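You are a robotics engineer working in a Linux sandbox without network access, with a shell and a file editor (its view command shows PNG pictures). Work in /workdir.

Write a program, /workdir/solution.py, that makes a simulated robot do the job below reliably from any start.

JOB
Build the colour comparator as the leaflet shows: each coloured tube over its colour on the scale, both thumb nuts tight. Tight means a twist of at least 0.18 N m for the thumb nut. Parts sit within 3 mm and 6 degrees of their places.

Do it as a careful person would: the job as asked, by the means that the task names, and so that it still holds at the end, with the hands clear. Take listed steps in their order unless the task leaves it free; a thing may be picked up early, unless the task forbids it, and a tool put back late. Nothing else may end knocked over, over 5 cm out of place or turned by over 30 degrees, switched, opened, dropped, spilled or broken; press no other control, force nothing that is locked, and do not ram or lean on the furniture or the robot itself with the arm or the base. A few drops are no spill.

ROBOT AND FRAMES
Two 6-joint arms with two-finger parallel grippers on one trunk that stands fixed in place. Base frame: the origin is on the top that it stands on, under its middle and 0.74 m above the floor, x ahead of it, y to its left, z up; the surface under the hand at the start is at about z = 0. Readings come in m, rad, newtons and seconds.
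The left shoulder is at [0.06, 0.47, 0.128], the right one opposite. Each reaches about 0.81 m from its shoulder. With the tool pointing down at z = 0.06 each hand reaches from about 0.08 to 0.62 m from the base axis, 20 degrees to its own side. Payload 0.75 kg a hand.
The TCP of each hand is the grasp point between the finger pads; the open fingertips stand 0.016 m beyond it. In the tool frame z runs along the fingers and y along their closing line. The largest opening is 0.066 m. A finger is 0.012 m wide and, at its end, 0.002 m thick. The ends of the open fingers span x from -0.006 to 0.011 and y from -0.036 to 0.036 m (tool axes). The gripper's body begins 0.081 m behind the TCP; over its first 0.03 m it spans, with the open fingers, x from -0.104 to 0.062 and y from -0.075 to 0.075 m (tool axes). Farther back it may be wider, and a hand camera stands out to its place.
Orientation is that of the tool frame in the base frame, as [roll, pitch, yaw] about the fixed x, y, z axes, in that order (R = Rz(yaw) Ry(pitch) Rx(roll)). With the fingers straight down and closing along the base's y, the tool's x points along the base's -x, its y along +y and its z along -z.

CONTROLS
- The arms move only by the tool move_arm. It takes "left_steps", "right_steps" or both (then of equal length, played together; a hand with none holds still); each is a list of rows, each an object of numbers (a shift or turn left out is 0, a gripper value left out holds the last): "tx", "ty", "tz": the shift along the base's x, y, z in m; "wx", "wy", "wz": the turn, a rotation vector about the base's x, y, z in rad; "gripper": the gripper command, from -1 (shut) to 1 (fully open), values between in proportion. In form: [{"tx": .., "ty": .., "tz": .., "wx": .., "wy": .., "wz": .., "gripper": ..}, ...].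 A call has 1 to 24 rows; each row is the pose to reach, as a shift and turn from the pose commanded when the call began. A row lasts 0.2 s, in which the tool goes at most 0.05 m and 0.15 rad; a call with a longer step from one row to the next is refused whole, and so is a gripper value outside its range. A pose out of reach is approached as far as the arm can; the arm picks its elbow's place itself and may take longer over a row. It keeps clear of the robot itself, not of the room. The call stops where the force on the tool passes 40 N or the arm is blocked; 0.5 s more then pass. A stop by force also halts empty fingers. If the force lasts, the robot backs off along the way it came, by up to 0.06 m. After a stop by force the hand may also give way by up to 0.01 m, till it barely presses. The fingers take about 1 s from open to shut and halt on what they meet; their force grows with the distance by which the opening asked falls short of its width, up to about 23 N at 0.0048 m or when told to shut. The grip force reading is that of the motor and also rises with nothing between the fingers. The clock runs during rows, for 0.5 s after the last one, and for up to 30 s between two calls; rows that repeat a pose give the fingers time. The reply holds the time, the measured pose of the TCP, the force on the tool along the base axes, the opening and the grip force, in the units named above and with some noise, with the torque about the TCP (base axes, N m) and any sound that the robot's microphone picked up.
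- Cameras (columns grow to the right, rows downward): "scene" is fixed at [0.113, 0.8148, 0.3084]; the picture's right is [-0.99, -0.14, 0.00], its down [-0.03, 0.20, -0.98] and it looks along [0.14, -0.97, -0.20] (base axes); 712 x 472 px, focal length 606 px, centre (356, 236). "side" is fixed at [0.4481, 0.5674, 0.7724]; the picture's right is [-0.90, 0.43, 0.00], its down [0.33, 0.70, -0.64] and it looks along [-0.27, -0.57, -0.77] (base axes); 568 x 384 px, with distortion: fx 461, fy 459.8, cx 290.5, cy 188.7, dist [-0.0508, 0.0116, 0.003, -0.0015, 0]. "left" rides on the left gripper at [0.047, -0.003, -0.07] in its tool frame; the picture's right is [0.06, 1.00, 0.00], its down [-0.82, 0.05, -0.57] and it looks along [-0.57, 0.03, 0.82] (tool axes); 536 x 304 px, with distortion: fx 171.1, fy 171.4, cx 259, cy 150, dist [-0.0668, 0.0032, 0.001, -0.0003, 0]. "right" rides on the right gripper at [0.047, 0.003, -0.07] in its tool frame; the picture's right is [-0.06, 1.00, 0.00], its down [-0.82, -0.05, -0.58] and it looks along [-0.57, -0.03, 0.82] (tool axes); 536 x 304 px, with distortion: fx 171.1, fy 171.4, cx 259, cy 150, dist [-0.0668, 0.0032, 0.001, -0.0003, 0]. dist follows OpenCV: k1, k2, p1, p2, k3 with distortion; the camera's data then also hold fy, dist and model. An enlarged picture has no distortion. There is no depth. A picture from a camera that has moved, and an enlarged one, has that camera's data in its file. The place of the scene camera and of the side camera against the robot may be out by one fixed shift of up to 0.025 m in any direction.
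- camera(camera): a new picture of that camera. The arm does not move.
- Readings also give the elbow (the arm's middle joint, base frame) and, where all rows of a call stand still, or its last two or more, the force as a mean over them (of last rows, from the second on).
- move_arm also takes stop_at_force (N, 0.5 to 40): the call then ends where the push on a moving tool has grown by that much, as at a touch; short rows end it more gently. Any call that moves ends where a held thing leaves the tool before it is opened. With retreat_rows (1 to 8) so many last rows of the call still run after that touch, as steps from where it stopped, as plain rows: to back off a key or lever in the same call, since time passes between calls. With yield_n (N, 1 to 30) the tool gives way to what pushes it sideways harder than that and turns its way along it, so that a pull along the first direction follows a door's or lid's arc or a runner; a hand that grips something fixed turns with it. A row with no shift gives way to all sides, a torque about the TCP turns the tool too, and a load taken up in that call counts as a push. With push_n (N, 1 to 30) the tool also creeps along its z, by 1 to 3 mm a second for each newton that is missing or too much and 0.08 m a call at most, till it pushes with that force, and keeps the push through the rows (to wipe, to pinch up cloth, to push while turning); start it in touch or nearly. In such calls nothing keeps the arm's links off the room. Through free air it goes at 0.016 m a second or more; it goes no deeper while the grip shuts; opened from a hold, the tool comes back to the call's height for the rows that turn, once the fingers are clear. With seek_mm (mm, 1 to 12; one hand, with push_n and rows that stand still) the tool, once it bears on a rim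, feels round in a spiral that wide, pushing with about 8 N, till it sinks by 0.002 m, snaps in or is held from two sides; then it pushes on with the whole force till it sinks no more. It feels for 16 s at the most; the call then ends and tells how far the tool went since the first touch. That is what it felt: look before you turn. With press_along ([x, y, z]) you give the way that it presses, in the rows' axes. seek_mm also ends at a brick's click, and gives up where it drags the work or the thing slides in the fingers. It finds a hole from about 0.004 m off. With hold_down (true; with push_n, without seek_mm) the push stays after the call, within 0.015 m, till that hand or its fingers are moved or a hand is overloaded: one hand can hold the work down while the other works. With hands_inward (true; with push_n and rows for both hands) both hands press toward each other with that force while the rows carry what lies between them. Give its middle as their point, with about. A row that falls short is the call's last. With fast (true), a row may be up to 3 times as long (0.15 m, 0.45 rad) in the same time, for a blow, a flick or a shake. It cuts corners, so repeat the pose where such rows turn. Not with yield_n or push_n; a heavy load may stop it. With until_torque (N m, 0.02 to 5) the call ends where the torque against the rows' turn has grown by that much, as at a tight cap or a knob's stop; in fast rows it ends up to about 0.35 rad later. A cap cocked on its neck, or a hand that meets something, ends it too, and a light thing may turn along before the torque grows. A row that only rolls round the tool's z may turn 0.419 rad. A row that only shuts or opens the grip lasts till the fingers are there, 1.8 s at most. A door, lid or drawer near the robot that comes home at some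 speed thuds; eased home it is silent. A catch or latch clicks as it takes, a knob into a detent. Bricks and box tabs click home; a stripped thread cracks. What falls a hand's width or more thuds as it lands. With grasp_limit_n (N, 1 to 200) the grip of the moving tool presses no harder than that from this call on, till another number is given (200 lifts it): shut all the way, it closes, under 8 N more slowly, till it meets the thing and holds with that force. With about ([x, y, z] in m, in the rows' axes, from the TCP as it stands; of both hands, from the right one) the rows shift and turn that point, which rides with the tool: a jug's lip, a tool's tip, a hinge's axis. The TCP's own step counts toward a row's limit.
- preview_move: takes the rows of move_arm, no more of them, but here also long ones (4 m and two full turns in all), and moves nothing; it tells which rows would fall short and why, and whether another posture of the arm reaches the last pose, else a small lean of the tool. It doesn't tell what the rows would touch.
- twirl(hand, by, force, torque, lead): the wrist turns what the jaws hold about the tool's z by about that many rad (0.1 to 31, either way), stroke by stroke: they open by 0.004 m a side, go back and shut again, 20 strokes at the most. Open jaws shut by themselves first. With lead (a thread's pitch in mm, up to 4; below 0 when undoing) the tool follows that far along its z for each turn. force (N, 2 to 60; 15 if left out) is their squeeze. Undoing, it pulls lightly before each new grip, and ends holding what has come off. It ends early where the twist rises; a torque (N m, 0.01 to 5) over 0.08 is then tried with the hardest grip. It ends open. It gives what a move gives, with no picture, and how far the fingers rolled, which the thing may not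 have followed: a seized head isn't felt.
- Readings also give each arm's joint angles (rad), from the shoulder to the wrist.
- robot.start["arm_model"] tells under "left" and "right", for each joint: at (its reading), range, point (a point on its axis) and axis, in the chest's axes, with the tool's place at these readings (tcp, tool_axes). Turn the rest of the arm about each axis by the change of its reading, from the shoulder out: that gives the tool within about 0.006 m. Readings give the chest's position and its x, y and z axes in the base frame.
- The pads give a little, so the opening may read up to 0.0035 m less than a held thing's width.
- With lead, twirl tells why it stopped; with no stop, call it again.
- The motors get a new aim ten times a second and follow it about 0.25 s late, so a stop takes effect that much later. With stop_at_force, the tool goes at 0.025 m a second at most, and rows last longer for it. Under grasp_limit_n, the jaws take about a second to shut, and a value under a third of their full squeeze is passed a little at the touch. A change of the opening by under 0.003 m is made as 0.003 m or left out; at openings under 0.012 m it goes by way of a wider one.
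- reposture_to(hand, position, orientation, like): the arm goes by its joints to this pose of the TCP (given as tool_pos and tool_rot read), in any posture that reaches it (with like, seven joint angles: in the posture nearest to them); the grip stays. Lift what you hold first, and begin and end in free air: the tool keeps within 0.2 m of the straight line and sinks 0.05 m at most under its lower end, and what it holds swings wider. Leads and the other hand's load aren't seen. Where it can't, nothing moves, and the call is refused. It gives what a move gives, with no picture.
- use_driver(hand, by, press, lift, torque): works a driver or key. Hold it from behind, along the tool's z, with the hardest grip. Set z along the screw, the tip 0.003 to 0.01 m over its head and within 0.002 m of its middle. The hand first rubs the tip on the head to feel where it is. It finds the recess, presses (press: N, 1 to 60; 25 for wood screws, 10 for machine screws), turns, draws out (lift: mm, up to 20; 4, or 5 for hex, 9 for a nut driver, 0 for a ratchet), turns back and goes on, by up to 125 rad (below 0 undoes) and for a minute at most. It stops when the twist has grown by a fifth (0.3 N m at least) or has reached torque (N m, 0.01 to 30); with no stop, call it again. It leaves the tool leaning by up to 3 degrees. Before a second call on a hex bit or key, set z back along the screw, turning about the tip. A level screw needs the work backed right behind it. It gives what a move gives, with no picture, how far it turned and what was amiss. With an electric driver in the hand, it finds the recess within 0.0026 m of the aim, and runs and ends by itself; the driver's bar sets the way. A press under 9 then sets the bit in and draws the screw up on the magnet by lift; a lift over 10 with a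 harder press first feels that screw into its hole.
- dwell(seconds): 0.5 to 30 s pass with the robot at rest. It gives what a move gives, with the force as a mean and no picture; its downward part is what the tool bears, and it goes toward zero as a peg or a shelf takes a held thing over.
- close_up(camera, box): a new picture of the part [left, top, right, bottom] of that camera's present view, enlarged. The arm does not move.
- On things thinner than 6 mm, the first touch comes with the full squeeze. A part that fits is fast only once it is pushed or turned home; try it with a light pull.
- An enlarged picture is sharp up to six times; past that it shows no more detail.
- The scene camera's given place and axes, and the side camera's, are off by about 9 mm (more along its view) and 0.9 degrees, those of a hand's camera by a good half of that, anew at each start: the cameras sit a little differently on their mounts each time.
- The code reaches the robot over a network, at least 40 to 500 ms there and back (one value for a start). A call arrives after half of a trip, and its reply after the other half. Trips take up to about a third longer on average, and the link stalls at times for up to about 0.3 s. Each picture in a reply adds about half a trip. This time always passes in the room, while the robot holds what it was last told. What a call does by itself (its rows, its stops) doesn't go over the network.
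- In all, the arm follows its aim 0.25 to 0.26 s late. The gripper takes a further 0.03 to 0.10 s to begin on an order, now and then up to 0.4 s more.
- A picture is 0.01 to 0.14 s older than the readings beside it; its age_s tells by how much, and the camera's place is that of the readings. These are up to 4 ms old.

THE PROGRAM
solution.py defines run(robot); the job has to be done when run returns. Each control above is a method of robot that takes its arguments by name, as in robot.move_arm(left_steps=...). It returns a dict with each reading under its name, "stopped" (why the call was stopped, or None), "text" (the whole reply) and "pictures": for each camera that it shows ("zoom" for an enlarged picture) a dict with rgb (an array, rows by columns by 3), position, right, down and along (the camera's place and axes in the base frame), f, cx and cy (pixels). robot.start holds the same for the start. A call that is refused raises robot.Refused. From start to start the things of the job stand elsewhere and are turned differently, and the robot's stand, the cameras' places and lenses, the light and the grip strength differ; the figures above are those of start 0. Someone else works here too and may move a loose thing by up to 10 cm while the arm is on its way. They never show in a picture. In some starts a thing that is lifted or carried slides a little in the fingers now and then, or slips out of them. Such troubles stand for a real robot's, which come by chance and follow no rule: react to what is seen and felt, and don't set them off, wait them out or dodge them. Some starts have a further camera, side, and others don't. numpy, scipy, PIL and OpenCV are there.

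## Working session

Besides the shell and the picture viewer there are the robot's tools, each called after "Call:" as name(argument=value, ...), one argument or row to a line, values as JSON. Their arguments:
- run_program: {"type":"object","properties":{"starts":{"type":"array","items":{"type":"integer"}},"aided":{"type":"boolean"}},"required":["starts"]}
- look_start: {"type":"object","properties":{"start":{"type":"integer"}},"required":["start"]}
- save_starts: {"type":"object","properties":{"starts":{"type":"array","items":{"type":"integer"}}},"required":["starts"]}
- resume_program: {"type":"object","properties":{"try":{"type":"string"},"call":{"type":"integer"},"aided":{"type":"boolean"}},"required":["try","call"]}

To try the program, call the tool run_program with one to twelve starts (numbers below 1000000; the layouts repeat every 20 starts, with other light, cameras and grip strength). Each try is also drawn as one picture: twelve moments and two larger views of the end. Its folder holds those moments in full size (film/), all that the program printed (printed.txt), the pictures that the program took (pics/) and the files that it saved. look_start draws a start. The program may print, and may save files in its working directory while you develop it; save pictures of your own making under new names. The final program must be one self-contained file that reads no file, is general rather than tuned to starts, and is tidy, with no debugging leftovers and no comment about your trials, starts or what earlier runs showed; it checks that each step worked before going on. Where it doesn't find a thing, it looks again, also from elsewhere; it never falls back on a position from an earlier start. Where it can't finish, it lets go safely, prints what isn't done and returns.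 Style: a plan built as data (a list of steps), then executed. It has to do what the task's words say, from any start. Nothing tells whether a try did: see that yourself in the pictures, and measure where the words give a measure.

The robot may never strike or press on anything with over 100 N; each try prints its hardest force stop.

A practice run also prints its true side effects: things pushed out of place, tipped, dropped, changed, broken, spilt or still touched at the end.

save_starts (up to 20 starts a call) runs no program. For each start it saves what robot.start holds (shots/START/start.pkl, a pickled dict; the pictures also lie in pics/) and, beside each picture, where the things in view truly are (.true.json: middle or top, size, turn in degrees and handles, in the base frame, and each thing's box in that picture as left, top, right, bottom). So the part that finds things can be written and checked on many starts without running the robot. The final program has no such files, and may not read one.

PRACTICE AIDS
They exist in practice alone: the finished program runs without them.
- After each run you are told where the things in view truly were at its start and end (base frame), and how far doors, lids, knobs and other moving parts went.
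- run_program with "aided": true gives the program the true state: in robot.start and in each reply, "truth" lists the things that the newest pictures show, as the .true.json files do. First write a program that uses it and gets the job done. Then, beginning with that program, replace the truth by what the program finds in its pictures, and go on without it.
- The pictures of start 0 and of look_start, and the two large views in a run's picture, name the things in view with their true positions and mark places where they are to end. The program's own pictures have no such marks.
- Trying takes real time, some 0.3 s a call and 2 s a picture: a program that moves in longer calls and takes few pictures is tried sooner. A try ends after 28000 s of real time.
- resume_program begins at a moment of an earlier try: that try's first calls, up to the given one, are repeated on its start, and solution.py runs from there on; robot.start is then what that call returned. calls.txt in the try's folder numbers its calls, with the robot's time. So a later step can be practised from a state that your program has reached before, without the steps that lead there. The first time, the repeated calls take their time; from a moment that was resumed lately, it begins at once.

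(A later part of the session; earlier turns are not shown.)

```bash
cd /workdir && wc -l src/* dev/* build.py && cat build.py && cat src/a_geometry.py src/b_things.py
```

```text
   188 src/a_geometry.py
   161 src/b_things.py
   103 src/c_filter.py
   114 src/c_parts.py
   237 src/d_arm.py
   181 src/e_vision.py
   228 src/f_scene.py
   173 src/g_survey.py
   308 src/h_handling.py
   177 src/i_job.py
    39 dev/aided.py
    36 dev/bundle.py
    62 dev/fake.py
    90 dev/hooks.py
     7 dev/leaflets.pkl
    20 dev/main.py
     4 dev/replay.py
    19 dev/servo.py
     6 dev/sv.py
    44 dev/x1.py
    31 dev/x2.py
    20 dev/x3.py
    23 dev/x4.py
     7 build.py
  2278 total
"""build.py [dev files...]: concatenates src/*.py (and dev files) into solution.py and sol.py"""
import sys,glob
parts=sorted(glob.glob('src/*.py'))
base=''.join(open(p).read() for p in parts)
open('sol.py','w').write(base+'\n\n'+open('dev/hooks.py').read())
extra=''.join('\n\n'+open('dev/%s.py'%n).read() for n in (['hooks']+sys.argv[1:] if sys.argv[1:] else []))
open('solution.py','w').write(base+extra)
from dataclasses import dataclass

import cv2
import numpy as np
from scipy.ndimage import distance_transform_edt
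from scipy.optimize import linear_sum_assignment
from scipy.spatial import ConvexHull

MM = 1e-3
DEG = np.pi / 180


# ---------------------------------------------------------------- poses

def pose(rotation=None, position=(0, 0, 0)):
    """Homogeneous transform(s) from rotation matrices and positions."""
    rotation = np.eye(3) if rotation is None else np.asarray(rotation)
    position = np.asarray(position, float)
    lead = np.broadcast_shapes(rotation.shape[:-2], position.shape[:-1])
    out = np.zeros(lead + (4, 4))
    out[..., :3, :3], out[..., :3, 3], out[..., 3, 3] = rotation, position, 1
    return out


def turn(axis, angle):
    """Rotation matrices about the coordinate axis 0, 1 or 2."""
    angle = np.asarray(angle, float)
    a, b = (axis + 1) % 3, (axis + 2) % 3
    out = np.zeros(angle.shape + (3, 3))
    out[..., axis, axis] = 1
    out[..., a, a] = out[..., b, b] = np.cos(angle)
    out[..., b, a], out[..., a, b] = np.sin(angle), -np.sin(angle)
    return out


def shift(x=0.0, y=0.0, z=0.0):
    return pose(position=np.stack(np.broadcast_arrays(x, y, z), -1))


def on_table(x, y, yaw):
    return pose(turn(2, yaw), (x, y, 0))


def inv(transform):
    back = np.swapaxes(transform[..., :3, :3], -1, -2)
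    return pose(back, -(back @ transform[..., :3, 3:])[..., 0])


def apply(transform, points):
    points = np.asarray(points, float)
    if points.ndim == 1:
        return transform[..., :3, :3] @ points + transform[..., :3, 3]
    return points @ np.swapaxes(transform[..., :3, :3], -1, -2) + transform[..., None, :3, 3]


def rotation_vector(rotation):
    sine = (rotation - rotation.T)[[2, 0, 1], [1, 2, 0]] / 2
    if np.trace(rotation) > 2.9:
        return sine * (1 + sine @ sine / 6)
    return cv2.Rodrigues(np.ascontiguousarray(rotation))[0].ravel()


def from_twist(twist):
    return pose(cv2.Rodrigues(np.array(twist[3:], float))[0], twist[:3])


def to_twist(transform):
    return np.r_[transform[:3, 3], rotation_vector(transform[:3, :3])]


def adjoint(transform):
    rotation = transform[:3, :3]
    out = np.zeros((6, 6))
    out[:3, :3] = out[3:, 3:] = rotation
    out[:3, 3:] = np.cross(transform[:3, 3], rotation.T).T
    return out


def wrap(angle):
    return (angle + np.pi) % (2 * np.pi) - np.pi


def heading(transform):
    return np.arctan2(transform[1, 0], transform[0, 0])


def lean(transform):
    """Angle between the z axis of a pose and the vertical."""
    return np.arccos(np.clip(transform[2, 2], -1, 1))


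def pointing(yaw, tilt):
    """Tool rotation with the fingers swung by tilt from straight down toward the heading yaw."""
    return turn(2, yaw) @ turn(1, np.pi - np.asarray(tilt, float))


def grid(*axes):
    return [values.ravel() for values in np.meshgrid(*axes, indexing="ij")]


# ---------------------------------------------------------------- shapes

class Shape:
    """A rigid thing, given in mm: edges that cameras see and convex solids that hide and obstruct."""

    def __init__(self):
        self.points, self.tangents = np.zeros((0, 3)), np.zeros((0, 3))
        self.drums, self.solids = [], []
        self.skin, self.corners = np.zeros((0, 3)), np.zeros((0, 3))
        self.low = self.high = self.centre = self.radius = None

    def _add_edge(self, points, tangents):
        self.points = np.vstack([self.points, points * MM])
        self.tangents = np.vstack([self.tangents, tangents])

    def line(self, start, end, count):
        start, way = np.array(start, float), np.subtract(end, start)
        along = 0.05 + 0.9 * (np.arange(count) + 0.5) / count
        self._add_edge(start + along[:, None] * way, np.tile(way / np.linalg.norm(way), (count, 1)))

    def rectangle(self, xs, ys, z, counts):
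        for y in ys:
            self.line((xs[0], y, z), (xs[1], y, z), counts[0])
        for x in xs:
            self.line((x, ys[0], z), (x, ys[1], z), counts[1])

    def ring(self, x, y, z, radius, count=24):
        angle = np.arange(count) * 2 * np.pi / count
        cos, sin = np.cos(angle), np.sin(angle)
        self._add_edge(np.c_[x + radius * cos, y + radius * sin, z + 0 * angle], np.c_[-sin, cos, 0 * angle])

    def drum(self, x, y, zs, radius, count):
        """The two outlines of an upright cylinder."""
        heights = zs[0] + (zs[1] - zs[0]) * (np.arange(count) + 0.5) / count
        self.drums.append((np.array([x, y]) * MM, radius * MM, heights * MM))

    def hull(self, corners, spacing=None):
        """Add a convex solid; with spacing, also skin points for when it moves among obstacles."""
        corners = np.array(corners, float) * MM
        hull = ConvexHull(corners)
        self.solids.append(np.unique(hull.equations.round(6), axis=0))
        self.corners = np.vstack([self.corners, corners])
        self.low, self.high = self.corners.min(0), self.corners.max(0)
        self.centre, self.radius = (self.low + self.high) / 2, np.linalg.norm(self.high - self.low) / 2
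        if spacing:
            skin = []
            for a, b, c in corners[hull.simplices]:
                parts = int(max(np.linalg.norm([a - b, b - c, c - a], axis=1)) / (0.5 * spacing * MM)) + 1
                u, v = (w / parts for w in grid(np.arange(parts + 1), np.arange(parts + 1)))
                skin.append((a + u[:, None] * (b - a) + v[:, None] * (c - a))[u + v <= 1.0001])
            skin = np.vstack([corners] + skin)
            first = np.unique(np.floor(skin / (spacing * MM)), axis=0, return_index=True)[1]
            self.skin = np.vstack([self.skin, corners, skin[first]])

    def box(self, xs, ys, zs, spacing=None):
        self.hull(np.transpose(grid(xs, ys, zs)), spacing)

    def post(self, x, y, zs, radius, spacing=None):
        angle, z = grid(np.arange(12) * np.pi / 6, zs)
        self.hull(np.c_[x + radius * np.cos(angle), y + radius * np.sin(angle), z], spacing)

    def edges(self, eye):
        """Edge points and their tangents as seen from eye."""
        points, tangents = [self.points], [self.tangents]
        for centre, radius, heights in self.drums:
            way = eye[:2] - centre
            half = np.arccos(min(1, radius / (np.linalg.norm(way) + 1e-9)))
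            for angle in np.arctan2(way[1], way[0]) + np.array([-half, half]):
                rim = centre + radius * np.array([np.cos(angle), np.sin(angle)])
                points.append(np.c_[np.tile(rim, (len(heights), 1)), heights])
                tangents.append(np.tile([0, 0, 1.0], (len(heights), 1)))
        return np.vstack(points), np.vstack(tangents)

    def hides(self, eye, points, grow):
        """Which points lie behind a solid, grown by so much, as seen from eye."""
        hidden = np.zeros(len(points), bool)
        for planes in self.solids:
            outside = points @ planes[:, :3].T + planes[:, 3] - grow
            rate = planes[:, :3] @ eye + planes[:, 3] - grow - outside
            rate[np.abs(rate) < 1e-12] = 1e-12
            crossing = -outside / rate
            enter = np.where(rate < 0, crossing, 0).max(1).clip(0)
            hidden |= enter < np.where(rate > 0, crossing, 1).min(1).clip(max=1)
        return hidden

    def distance(self, points):
        """A lower bound of each point's distance from the solids; negative inside."""
        return np.min([(points @ planes[:, :3].T + planes[:, 3]).max(1) for planes in self.solids], 0)


# ---------------------------------------------------------------- the kit and the hands
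# Origins lie under the middle of each thing. The block's x runs along its scale, its y toward the screen.

ROW_Y, FLOOR_Z, DECK_Z, POST_Z, STUD_Z, STUD_X = -2, 22, 56, 92, 114.5, 134
HUES = {"red": 355, "orange": 25, "yellow": 53, "green": 115, "teal": 180, "blue": 225, "purple": 275}
POCKET_X, CELL_X = (-108, -84, -60, -36, -12, 12, 36), (69, 99)
SCALE_Y, SCALE_Z = -14, 17
SLOT_Y, BAR_Z, THREAD_START = 12.5, 93.5, 6
RACK_HOLES = [(x, y) for y in (-60, 0, 60) for x in (-50, 0, 50)]
RACK_FLOOR_Z = 5
TUBE_LENGTH, CELL_LENGTH = 70, 118
SCREEN_HEIGHT, BAR_HEIGHT, NUT_HEIGHT, NUT_GRIP_Z = 50, 8, 15, 22
TIGHT = 0.18


def block_shape():
    shape = Shape()
    for z in (1.5, 6):
        shape.rectangle((-150, 150), (-38, 38), z, (50, 14))
    shape.box((-150, 150), (-38, 38), (0, 6))
    shape.box((-146, 146), (-14, 10), (0, DECK_Z))
    shape.box((-146, 146), (-14, 19), (0, FLOOR_Z))
    shape.line((-146, -14, DECK_Z), (146, -14, DECK_Z), 50)
    shape.line((-104, 10, DECK_Z), (104, 10, DECK_Z), 40)
    for side in (-1, 1):
        outline = [(146, -14, 10), (146, 19, 12), (104, 19, 3), (104, 15, 6), (116, 15, 4), (116, 10, 0)]
        for (x0, y0, count), (x1, y1, _) in zip(outline, outline[1:]):
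            shape.line((side * x0, y0, DECK_Z), (side * x1, y1, DECK_Z), count)
        shape.box((side * 104, side * 146), (15, 19), (0, DECK_Z))
        shape.box((side * 116, side * 146), (0, 19), (0, DECK_Z))
        for y in (-14, 19):
            shape.line((side * 146, y, 6), (side * 146, y, DECK_Z), 12)
        x = side * STUD_X
        for radius, zs, count in ((7, (DECK_Z, POST_Z), 12), (3, (POST_Z, STUD_Z - 1), 8)):
            shape.drum(x, ROW_Y, zs, radius, count)
        shape.post(x, ROW_Y, (0, POST_Z), 7)
        shape.post(x, ROW_Y, (0, STUD_Z), 3)
        shape.ring(x, ROW_Y, POST_Z, 7)
        shape.ring(x, ROW_Y, DECK_Z, 7)
    for x in POCKET_X + CELL_X:
        shape.rectangle((x - 8.8, x + 8.8), (ROW_Y - 8.8, ROW_Y + 8.8), DECK_Z, (6, 6))
    return shape


def rack_shape():
    shape = Shape()
    for z in (1.5, 27):
        shape.rectangle((-75, 75), (-82, 82), z, (30, 30))
    for x, y in zip(*grid((-75, 75), (-82, 82))):
        shape.line((x, y, 2), (x, y, 27), 6)
    for x, y in RACK_HOLES:
        shape.ring(x, y, 27, 9, 16)
    shape.box((-75, 75), (-82, 82), (0, 27))
    return shape


def tube_shape(length):
    shape = Shape()
    for z, radius in ((2, 7.92), (length - 13.15, 7.92), (length - 1.15, 7.92), (length, 7.02)):
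        shape.ring(0, 0, z, radius, 32)
    shape.drum(0, 0, (2, length - 1), 7.92, 20)
    shape.post(0, 0, (0, length - 0.8), 8.1, 7)
    return shape


def screen_shape():
    shape = Shape()
    for z in (0, SCREEN_HEIGHT):
        shape.rectangle((-115, 115), (-1.5, 1.5), z, (50, 2))
    for x, y in zip(*grid((-115, 115), (-1.5, 1.5))):
        shape.line((x, y, 0), (x, y, SCREEN_HEIGHT), 16)
    shape.box((-115, 115), (-1.5, 1.5), (0, SCREEN_HEIGHT), 10)
    return shape


def bar_shape():
    shape = Shape()
    for z in (0, BAR_HEIGHT):
        shape.rectangle((-147, 147), (-15, 15), z, (50, 12))
    for x, radius in ((-STUD_X, 3.6), (STUD_X, 3.6), (CELL_X[0], 9.2), (CELL_X[1], 9.2)):
        shape.ring(x, 0, BAR_HEIGHT, radius)
    shape.box((-147, 147), (-15, 15), (0, BAR_HEIGHT), 10)
    return shape


def rest_shape():
    """The plate under bar and screen, in the axes of the bar as it lies there."""
    shape = Shape()
    shape.rectangle((-100, 100), (-20, 65), 4, (40, 16))
    shape.box((-100, 100), (-20, 65), (0, 4))
    for xs in ((-95, -85), (85, 95)):
        shape.box(xs, (-17, 17), (0, 14))
        shape.box(xs, (36, 60), (0, 20))
    return shape


def nut_shape():
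    shape = Shape()
    for z in (5, NUT_HEIGHT):
        shape.ring(0, 0, z, 13, 40)
    shape.ring(0, 0, NUT_HEIGHT, 3.3, 12)
    shape.drum(0, 0, (5, NUT_HEIGHT), 13, 5)
    shape.post(0, 0, (5, NUT_HEIGHT), 13, 7)
    shape.post(0, 0, (0, 5), 8.5, 7)
    return shape


def finger_shape(side):
    """One finger in tool axes, with its pad at y = 0."""
    shape = Shape()
    tip_front, tip_back = (9.03, side * 0.24, 16.3), (-0.99, side * -0.05, 15.27)
    shape.line(tip_front, tip_back, 8)
    shape.line(tip_front, (16.34, side * 18.49, -22), 24)
    shape.line(tip_back, (-24.17, side * 6.49, -48), 36)
    sections = [(16, (-1, 9), (0, 2)), (-22, (-15, 17), (3, 18.5)), (-45, (-25, 29), (6, 25)), (-75, (-20, 24), (3, 26))]
    for lower, upper, spacing in zip(sections, sections[1:], (4, 9, 14)):
        shape.hull([(x, side * y, z) for z, xs, ys in (lower, upper) for x in xs for y in ys], spacing)
    return shape


def palm_shape():
    """Rail, plate, hand camera, motor, large camera housing and wrist, in tool axes."""
    shape = Shape()
    for xs, half, zs in (((-20, 22), 75, (-100, -75)), ((-32, 34), 40, (-105, -97)), ((20, 64), 12, (-104, -76)),
                         ((-35, 16), 25, (-138, -95)), ((-112, -35), 25, (-145, -103)), ((-35, 35), 35, (-225, -138))):
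        shape.box(xs, (-half, half), zs, 16)
    return shape


def link_shape(length, half):
    shape = Shape()
    shape.box((-half, half), (-half, half), (-half, length + 20), 30)
    return shape


def stand_shape(shoulders):
    """The feet of both arms and the pole between them, in the base frame."""
    shape = Shape()
    for x, y, z in np.array(shoulders) / MM:
        shape.post(x, y, (0, z + 35), 65)
        shape.post(x, y, (0, 25), 100)
    shape.post(0, 0, (0, 75), 52)
    shape.post(0, 0, (0, 105), 36)
    for lower, upper in (((0, 80), (-150, 550)), ((-150, 550), (-150, 800))):
        shape.hull([(x + dx, y, z) for x, z in (lower, upper) for dx in (-25, 25) for y in (-25, 25)])
    return shape


def leaflet_shape():
    shape = Shape()
    shape.hull([(x, y, z) for x in (-210, 210) for y, z in ((-97, 0), (97, 0), (56, 265), (97, 265))])
    return shape


def boxes_shape(*boxes):
    shape = Shape()
    for box in boxes:
        shape.box(*box)
    return shape
```

```bash
cd /workdir && cat src/c_filter.py src/c_parts.py src/d_arm.py
```

```text
# ---------------------------------------------------------------- estimation

class Filter:
    """One Kalman filter over the errors of the arms and cameras and the poses of all things."""

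    def __init__(self):
        self.state, self.cov = np.zeros(0), np.zeros((0, 0))

    def reserve(self, sigmas):
        first = len(self.state)
        self.state = np.r_[self.state, np.zeros(len(sigmas))]
        self.cov = np.pad(self.cov, (0, len(sigmas)))
        slots = slice(first, len(self.state))
        self.blur(slots, sigmas)
        return slots

    def blur(self, slots, sigmas, keep=1.0):
        """Keep only a share of what is known about these states, and add noise: sigmas, or a root of its covariance."""
        root = np.diag(sigmas) if np.ndim(sigmas) == 1 else sigmas
        self.state[slots] *= keep
        self.cov[slots, :] *= keep
        self.cov[:, slots] *= keep
        self.cov[slots, slots] += root @ root.T

    def mix(self, slots, rows):
        """Replace these states by new ones that depend on them, or on all states, by rows."""
        change = np.eye(len(self.state))
        change[slots, slots if rows.shape[1] == 6 else slice(None)] = rows
        self.cov = change @ self.cov @ change.T

    def predict(self, observer, frames):
        """Poses of the frames in the observer's axes, and their Jacobian."""
        eye, eye_jacobian = observer.locate()
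        poses, jacobians = [], []
        for frame in frames:
            place, jacobian = frame.locate()
            poses.append(inv(eye) @ place)
            jacobians.append(jacobian - adjoint(inv(poses[-1])) @ eye_jacobian)
        return poses, np.vstack(jacobians)

    def update(self, observer, frames, seen, info, pull, noise):
        """Fuse relative poses whose cost about seen is  twist' info twist / 2 - pull' twist."""
        prior = self.state.copy()
        for _ in range(3):
            poses, jacobian = self.predict(observer, frames)
            gap = np.concatenate([to_twist(inv(a) @ b) for a, b in zip(poses, seen)])
            spread = jacobian @ self.cov @ jacobian.T + np.diag(np.square(noise))
            gain = self.cov @ jacobian.T @ np.linalg.inv(np.eye(len(gap)) + info @ spread)
            self.state = prior + gain @ (pull + info @ (gap + jacobian @ (self.state - prior)))
        self.cov -= gain @ info @ jacobian @ self.cov
        self.cov = (self.cov + self.cov.T) / 2


def spread_of(shifts, turns):
    """Six standard deviations from mm and degrees, each one number or three."""
    return np.r_[np.broadcast_to(shifts, 3) * MM, np.broadcast_to(turns, 3) * DEG]


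class Frame:
    """An estimated pose that rides on its parent, or stands in the base frame."""

    def __init__(self, estimator, parent, local, sigmas=None, shape=None, name=""):
        self.filter, self.parent, self.local, self.shape, self.name = estimator, parent, local, shape, name
        self.slots = None if sigmas is None else estimator.reserve(sigmas)

    def relative(self):
        return self.local if self.slots is None else self.local @ from_twist(self.filter.state[self.slots])

    def pose(self):
        return self.relative() if self.parent is None else self.parent.pose() @ self.relative()

    def position(self, point=(0, 0, 0)):
        return apply(self.pose(), np.array(point) * MM)

    def locate(self):
        place, jacobian = self.relative(), np.zeros((6, len(self.filter.state)))
        if self.parent is not None:
            above, jacobian = self.parent.locate()
            place, jacobian = above @ place, adjoint(inv(place)) @ jacobian
        if self.slots is not None:
            jacobian[:, self.slots] += np.eye(6)
        return place, jacobian

    def blur(self, sigmas):
        self.local, self.filter.state[self.slots] = self.relative(), 0
        self.filter.blur(self.slots, sigmas)

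    def put(self, parent, local, sigmas):
        """Forget the pose and begin anew."""
        self.parent, self.local = parent, local
        self.filter.blur(self.slots, sigmas, keep=0)

    def attach(self, parent):
        """Ride on another frame from now on, with all that is known so far."""
        (self.local,), jacobian = self.filter.predict(parent, [self])
        self.filter.mix(self.slots, jacobian)
        self.filter.state[self.slots] = 0
        self.parent = parent

    def rides_on(self, other):
        return self is other or self.parent is not None and self.parent.rides_on(other)


# ---------------------------------------------------------------- parts and their seats

PAD = np.array([2, 0, 8]) * MM
FINGER_END = np.array([(-1, 0, 16), (9, 0, 16)]) * MM


@dataclass(frozen=True, eq=False)
class Kind:
    """How one kind of part is handled; lengths in mm, angles in degrees."""

    shape: Shape
    width: float
    opening: float
    tip_height: float
    lift: float
    spins: int
    spots: tuple
    tilts: tuple = (0,)
    offsets: tuple = (0,)

    def fills(self, gap):
        """Whether this reading of the opening fits a part of this kind between the pads, which give a little."""
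        return max(self.width - 4.5, 0.7) < gap / MM < self.width + 1

    @property
    def seated(self):
        """How well a seat tells the pose of the part."""
        return spread_of(1, (1.5, 1.5, 0.3) if self.spins > 2 else (1.5, 0.3, 0.3))

    def symmetries(self):
        return pose(turn(2, np.arange(self.spins) * 2 * np.pi / self.spins))

    def grasps(self):
        """Tool poses in the part's axes and how awkward each is, the easiest first."""
        yaw, tilt, offset = grid((0, np.pi) if self.spins == 1 else (0,), self.tilts, self.offsets)
        rotation = pointing(yaw, tilt * DEG)
        lowest = ((FINGER_END - PAD) @ rotation[:, 2].T).min(0)
        tools = pose(rotation, np.c_[offset * MM, 0 * offset, self.tip_height * MM - lowest] - rotation @ PAD)
        costs = np.square(tilt / 35) + np.square(offset / 35)
        order = np.argsort(costs, kind="stable")
        return tools[order], costs[order]


TUBE = Kind(tube_shape(TUBE_LENGTH), 16, 34, 53, 34, 24, ((0, 0, 5, 20), (0, 0, 60, 18)), (0, 15, 30, 45))
CELL = Kind(tube_shape(CELL_LENGTH), 16, 34, 100, 34, 24, ((0, 0, 5, 20), (0, 0, 108, 18)), (0, 15, 30, 45, 55))
SCREEN = Kind(screen_shape(), 3, 26, 37, 30, 2, ((-108, 0, 20, 40), (108, 0, 20, 40), (0, 0, 30, 45)),
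              (-10, 0, 10, 20, 30, 40, 50), (-70, -50, -25, 0, 25, 50, 70))
BAR = Kind(bar_shape(), 30, 50, -4, 25, 1, ((-STUD_X, 0, 4, 25), (STUD_X, 0, 4, 25), (84, 0, 8, 35)),
           (-10, 0, 10, 20, 30, 40), (-50, -25, 0, 25, 50))
NUT = Kind(nut_shape(), 26, 46, 3.5, 25, 24, ((0, 0, 10, 22),), (0, 15, 30, 45))


class Part(Frame):
    """A loose part of the kit."""

    def __init__(self, estimator, parent, local, sigmas, kind, name):
        super().__init__(estimator, parent, local, sigmas, kind.shape, name)
        self.kind, self.origin = kind, None

    def spots(self):
        return [(self.position(spot[:3]), spot[3] * MM) for spot in self.kind.spots]

    def spin(self, symmetry):
        """Name the part's axes anew, by a turn that leaves its shape as it is."""
        self.blur(np.zeros(6))
        self.filter.mix(self.slots, adjoint(inv(symmetry)))
        self.local = self.local @ symmetry

    def pad_noise(self, shifts, turns):
        """Noise of a held part that slides and turns about the pads, given in tool axes."""
        return adjoint(inv(self.relative()) @ shift(*PAD)) * spread_of(shifts, turns)


@dataclass(frozen=True)
class Entry:
    """A way into a seat. Each stage is (x, y, z, tip) in mm and degrees: where the leading end, half a span
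    from the part's middle, lies from its seated place, and by how much the other end is raised."""

    above: tuple
    hover: tuple
    gate: tuple
    inside: tuple
    tolerance: float
    watched: bool = False
    span: float = 0
    play: float = 2.7

    def pose(self, stage, lead):
        x, y, z, tip = stage
        end = lead * self.span / 2 * MM
        return shift(end + lead * x * MM, y * MM, z * MM) @ pose(turn(1, lead * tip * DEG)) @ shift(-end)


POCKET = Entry((0, 0, 78, 0), (0, 0, 48, 0), (0, 0, 38, 0), ((0, 0, 25, 0),), 1.2)
BAR_HOLE = Entry((0, 0, 102, 0), (0, 0, 94, 0), (0, 0, 84, 0), ((0, 0, 69, 0), (0, 0, 24, 0)), 1.3)
SLOT = Entry((-15, 10, 56, 6), (-15, 2, 46, 6), (-15, 2, 38, 6), ((-15, 2, 24, 6), (-15, -1.7, 23, 6), (0.3, -1.5, 22, 6), (1, -1.3, 20, 0)),
             1.8, True, 230)
STUDS = Entry((0, 0, 36, 1.5), (0, 0, 34, 1.5), (0, 0, 25, 1.5), ((0, 0, 17.5, 1.5), (0, 0, 7, 0.5)), 0.9, True, 2 * STUD_X)
THREAD = Entry((0, 0, 22, 0), (0, 0, 20, 0), (0, 0, 11, 0), ((0, 0, 5, 0), (0, 0, 1, 0)), 1.0, True)
TABLE = Entry((0, 0, 35, 0), (0, 0, 25, 0), (0, 0, 8, 0), (), 5, play=10)


@dataclass(frozen=True)
class Seat:
    """Where a part is to stand: a pose on a holder, or on the bench if there is none."""

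    holder: Frame
    local: np.ndarray
    entry: Entry

    def pose(self):
        return self.local if self.holder is None else self.holder.pose() @ self.local


# ---------------------------------------------------------------- arms

JOINTS = [0, 1, 3, 4, 5, 6]
FULL_GAP = 66 * MM


class Kinematics:
    """Closed-form kinematics of one arm; its joint angles are signed so that both arms are alike."""

    MASSES = ((1, 0.8, 0.7), (2, 0.32, 0.5), (2, 0.41, 0.85), (4, 0.12, 0.35), (5, 0.6, 0.5))

    def __init__(self, model, chest):
        points = np.array(model["point"])[JOINTS] + chest
        side = np.sign(model["axis"][0][2])
        self.signs = np.array([side, 1, 1, side, 1, side])
        self.limits = np.array(model["range"])[JOINTS]
        angles = np.array(model["at"])[JOINTS] * self.signs
        self.shoulder = points[1]
        upper = turn(2, -angles[0]) @ (points[2] - points[1])
        self.upper, self.crank = np.linalg.norm(upper), np.arctan2(upper[0], upper[2]) - angles[1]
        self.forearm = np.linalg.norm(points[4] - points[2])
        self.hand = np.linalg.norm(np.array(model["tcp"]) + chest - points[4])

    def links(self, q):
        """Poses of the upper arm, the forearm and the tool."""
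        q = np.moveaxis(q, -1, 0)
        upper = pose(turn(2, q[0]) @ turn(1, q[1] + self.crank), self.shoulder)
        forearm = upper @ pose(turn(1, q[2] - self.crank), (0, 0, self.upper))
        wrist = pose(turn(2, q[3]) @ turn(1, q[4]) @ turn(2, q[5]), (0, 0, self.forearm))
        return upper, forearm, forearm @ wrist @ shift(z=self.hand)

    def forward(self, q):
        return self.links(q)[2]

    def inverse(self, tool):
        """Joint angles for tool poses, and how much room is left to the ends of reach and range (rad)."""
        wrist = tool[..., :3, 3] - self.hand * tool[..., :3, 2] - self.shoulder
        out, span = np.hypot(wrist[..., 0], wrist[..., 1]), np.linalg.norm(wrist, axis=-1)
        cosine = (span ** 2 - self.upper ** 2 - self.forearm ** 2) / (2 * self.upper * self.forearm)
        bend = np.arccos(np.clip(cosine, -1, 1))
        waist = np.arctan2(wrist[..., 1], wrist[..., 0])
        slope = np.arctan2(out, wrist[..., 2]) - np.arctan2(self.forearm * np.sin(bend),
                                                           self.upper + self.forearm * np.cos(bend))
        rest = turn(1, -slope - bend) @ turn(2, -waist) @ tool[..., :3, :3]
        q = np.stack([waist, slope - self.crank, bend + self.crank,
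                      np.arctan2(rest[..., 1, 2], rest[..., 0, 2]), np.arccos(np.clip(rest[..., 2, 2], -1, 1)),
                      np.arctan2(rest[..., 2, 1], -rest[..., 2, 0])], -1)
        room = np.minimum(q - self.limits[:, 0], self.limits[:, 1] - q).min(-1)
        return q, np.min([room, bend - 0.12, q[..., 4] - 0.3, 1.9 - np.abs(q[..., 3]), out * 5 - 0.4], 0)

    def axes(self, q):
        """The tool pose, and a point and the direction of each joint's axis."""
        upper, forearm, tool = self.links(q)
        wrist = apply(forearm, (0, 0, self.forearm))
        pitch = forearm[:3, :3] @ turn(2, q[3])[:, 1]
        return (tool, np.array([self.shoulder, self.shoulder, forearm[:3, 3], wrist, wrist, wrist]),
                np.array([(0, 0, 1), upper[:3, 1], upper[:3, 1], forearm[:3, 2], pitch, tool[:3, 2]]))

    def jacobian(self, q):
        """Twist of the tool, in its own axes, for a turn of each joint."""
        tool, points, axes = self.axes(q)
        return np.vstack([(np.cross(axes, tool[:3, 3] - points) @ tool[:3, :3]).T, (axes @ tool[:3, :3]).T])

    def gravity(self, q):
        """Torque of the arm's weight about each joint."""
        tool, points, axes = self.axes(q)
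        spans = {1: points[1:3], 2: points[2:4], 4: (points[4], tool[:3, 3]), 5: (points[4], apply(tool, (-0.024, 0, 0)))}
        torque = np.zeros(6)
        for joint, mass, share in self.MASSES:
            centre = spans[joint][0] + share * (spans[joint][1] - spans[joint][0])
            arm, axis = centre - points[:joint + 1], axes[:joint + 1]
            torque[:joint + 1] += 9.81 * mass * (axis[:, 1] * arm[:, 0] - axis[:, 0] * arm[:, 1])
        return torque


class Arm(Frame):
    """An arm: as a frame it is the true tool pose, estimated from the joint readings and their errors."""

    SAG = 2.4e-3
    FRICTION = np.array([2, 13, 9, 3, 6, 5]) * 1e-3
    WANDER = np.array([0.8, 1.5, 1.5, 2, 2.5, 2]) * 1e-3

    def __init__(self, robot, estimator, name):
        start = robot.start
        foot = Frame(estimator, None, np.eye(4), spread_of(0.5, (0.15, 0.15, 0.05)))
        super().__init__(estimator, foot, np.eye(4), shape=palm_shape(), name=name)
        self.robot = robot
        self.kin = Kinematics(start["arm_model"][name], np.round(start["chest position"], 3))
        self.offsets = estimator.reserve(np.array([10, 12, 12, 20, 40, 40]) * 1e-3)
        self.give = estimator.reserve(np.array([0, 2, 4, 10, 12, 5]) * 1e-3)
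        self.wander = estimator.reserve(self.WANDER)
        self.fingers = [Frame(estimator, self, np.eye(4), shape=finger_shape(side), name="finger") for side in (-1, 1)]
        self.limbs = [Frame(estimator, None, np.eye(4), shape=link_shape(300, 35), name="limb") for _ in range(2)]
        self.q = self.load = self.gap = self.squeeze = self.held = None
        self.read(start)
        mount = inv(self.kin.forward(self.q)) @ camera_pose(start["pictures"][name])
        self.camera = Frame(estimator, self, mount, spread_of((4, 4, 7), 0.45))
        self.aim = self.q - self.SAG * self.load
        self.trail = np.array([self.FRICTION, -self.FRICTION])

    def body(self):
        return [self, *self.fingers, *self.limbs]

    def errors(self, load):
        state = self.filter.state
        return state[self.offsets] + state[self.give] * load + state[self.wander]

    def joints(self):
        return self.q + self.errors(self.load)

    def relative(self):
        return self.kin.forward(self.joints())

    def camera_at(self, q):
        """The true pose of the hand camera at other readings of the joints."""
        return self.parent.pose() @ self.kin.forward(q + self.errors(self.kin.gravity(q))) @ self.camera.relative()

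    def locate(self):
        place, jacobian = super().locate()
        joints = self.kin.jacobian(self.joints())
        jacobian[:, self.offsets] = jacobian[:, self.wander] = joints
        jacobian[:, self.give] = joints * self.load
        return place, jacobian

    def read(self, reply):
        roll, pitch, yaw = reply[self.name + "_tool_rot"]
        self.stand_at(pose(turn(2, yaw) @ turn(1, pitch) @ turn(0, roll), reply[self.name + "_tool_pos"]))
        self.gap, self.squeeze = reply[self.name + "_finger_gap"], reply[self.name + "_grasp_force"]
        for side, finger in zip((-1, 1), self.fingers):
            finger.local = shift(y=side * self.gap / 2)

    def stand_at(self, reading):
        q = self.kin.inverse(reading)[0]
        if self.q is not None:
            keep = np.exp(-np.linalg.norm(q - self.q) / 0.6)
            self.filter.blur(self.wander, self.WANDER * np.sqrt(1 - keep ** 2), keep)
        self.q, self.load = q, self.kin.gravity(q)
        for limb, place in zip(self.limbs, self.kin.links(q)):
            limb.local = place

    def solve(self, tools):
        """True joint angles for true tool poses, with the room left."""
        return self.kin.inverse(inv(self.parent.pose()) @ tools)

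    def aims_for(self, tools):
        """Joint commands that bring the true tool along these poses, despite sag and friction."""
        aims, goals, at = [], [], self.q
        trail = self.q - self.aim - self.SAG * self.load
        for q in self.solve(tools)[0]:
            load = self.kin.gravity(q)
            goal = q - self.errors(load)
            moves = np.abs(goal - at) > 1e-3
            trail = np.where(moves, np.where(goal > at, self.trail[1], self.trail[0]), trail)
            at = np.where(moves, goal, at)
            aims.append(at - self.SAG * load - trail)
            goals.append(at)
        return np.array(aims), np.array(goals)

    def send(self, aims, gap=None, **options):
        """One move_arm call through these joint commands."""
        begin, rows = self.kin.forward(self.aim), []
        for tool in self.kin.forward(aims):
            step = np.r_[tool[:3, 3] - begin[:3, 3], rotation_vector(tool[:3, :3] @ begin[:3, :3].T)]
            rows.append(dict(zip(("tx", "ty", "tz", "wx", "wy", "wz"), step.tolist())))
            if gap is not None:
                rows[-1]["gripper"] = float(np.clip(2 * gap / FULL_GAP - 1, -1, 1))
        reply = self.robot.move_arm(**{self.name + "_steps": rows}, **options)
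        self.aim = aims[-1]
        self.read(reply)
        return reply

    def follow(self, tools, speed=0.2, rest=0, free=True):
        """Move along true tool poses, easing in and out. In free air, learn how the joints trail."""
        aims, goals = self.aims_for(np.reshape(tools, (-1, 4, 4)))
        aims, goals = np.vstack([self.aim, aims]), np.vstack([self.q, goals])
        places = self.kin.forward(aims)
        steps = [max(np.linalg.norm(twist[:3]), 0.3 * np.linalg.norm(twist[3:]), 0.25 * np.abs(change).max(), 1e-6)
                 for twist, change in zip(map(to_twist, inv(places[:-1]) @ places[1:]), np.diff(aims, axis=0))]
        way = np.r_[0, np.cumsum(steps)]
        count = int(way[-1] / (0.2 * speed)) + 1
        pace = np.minimum(np.minimum(np.arange(count + 2) + 1.5, np.arange(count + 2)[::-1] + 0.7) / 3, 1)
        pace = pace if count > 2 else np.ones(count)
        marks = np.r_[np.cumsum(pace) / pace.sum(), np.ones(rest)] * way[-1]
        rows = np.transpose([np.interp(marks, way, column) for column in aims.T])
        for first in range(0, len(rows), 24):
            reply = self.send(rows[first:first + 24])
            if reply["stopped"]:
                self.take_up_slack()
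                raise Trouble(f"the {self.name} arm was stopped: {reply['stopped']}")
        if free:
            self.learn_trail(goals)

    def learn_trail(self, goals):
        trail = self.q - self.aim - self.SAG * self.load
        for joint, column in enumerate(goals.T):
            earlier = column[np.abs(column - column[-1]) > 4e-3]
            if len(earlier):
                forward = int(column[-1] > earlier[-1])
                self.trail[forward, joint] += 0.35 * np.clip(trail[joint] - self.trail[forward, joint], -0.01, 0.01)

    def take_up_slack(self):
        """After a call that chose its own end, take the command to lie where the arm rests."""
        self.aim = self.q - self.SAG * self.load

    def synchronise(self):
        """In free air, give the present pose as an absolute command, so that the command is known again."""
        self.take_up_slack()
        tool = self.kin.forward(self.aim)
        angles = [np.arctan2(tool[2, 1], tool[2, 2]), -np.arcsin(tool[2, 0]), heading(tool)]
        like = np.insert(self.q * self.kin.signs, 2, 0)
        self.read(self.robot.reposture_to(hand=self.name, position=tool[:3, 3].tolist(),
                                          orientation=[float(a) for a in angles], like=like.tolist()))

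    def relax(self):
        """Take the allowance for friction out of the command, so that shaking does not make the arm creep."""
        self.send(np.tile(self.q - self.SAG * self.load, (2, 1)))

    def grip(self, gap, **options):
        self.send(np.tile(self.aim, (2, 1)), gap, **options)

    def roll(self, angle, step, **options):
        """Turn only the last joint to this angle, by at most step a row. Returns the last reply."""
        count = int(abs(angle - self.aim[5]) / step) + 1
        aims = np.tile(self.aim, (count, 1))
        aims[:, 5] = np.linspace(self.aim[5], angle, count + 1)[1:]
        for first in range(0, count, 24):
            reply = self.send(aims[first:first + 24], **options)
            if reply["stopped"]:
                self.take_up_slack()
                break
        return reply


class Trouble(Exception):
    """A step did not work out as planned."""
```

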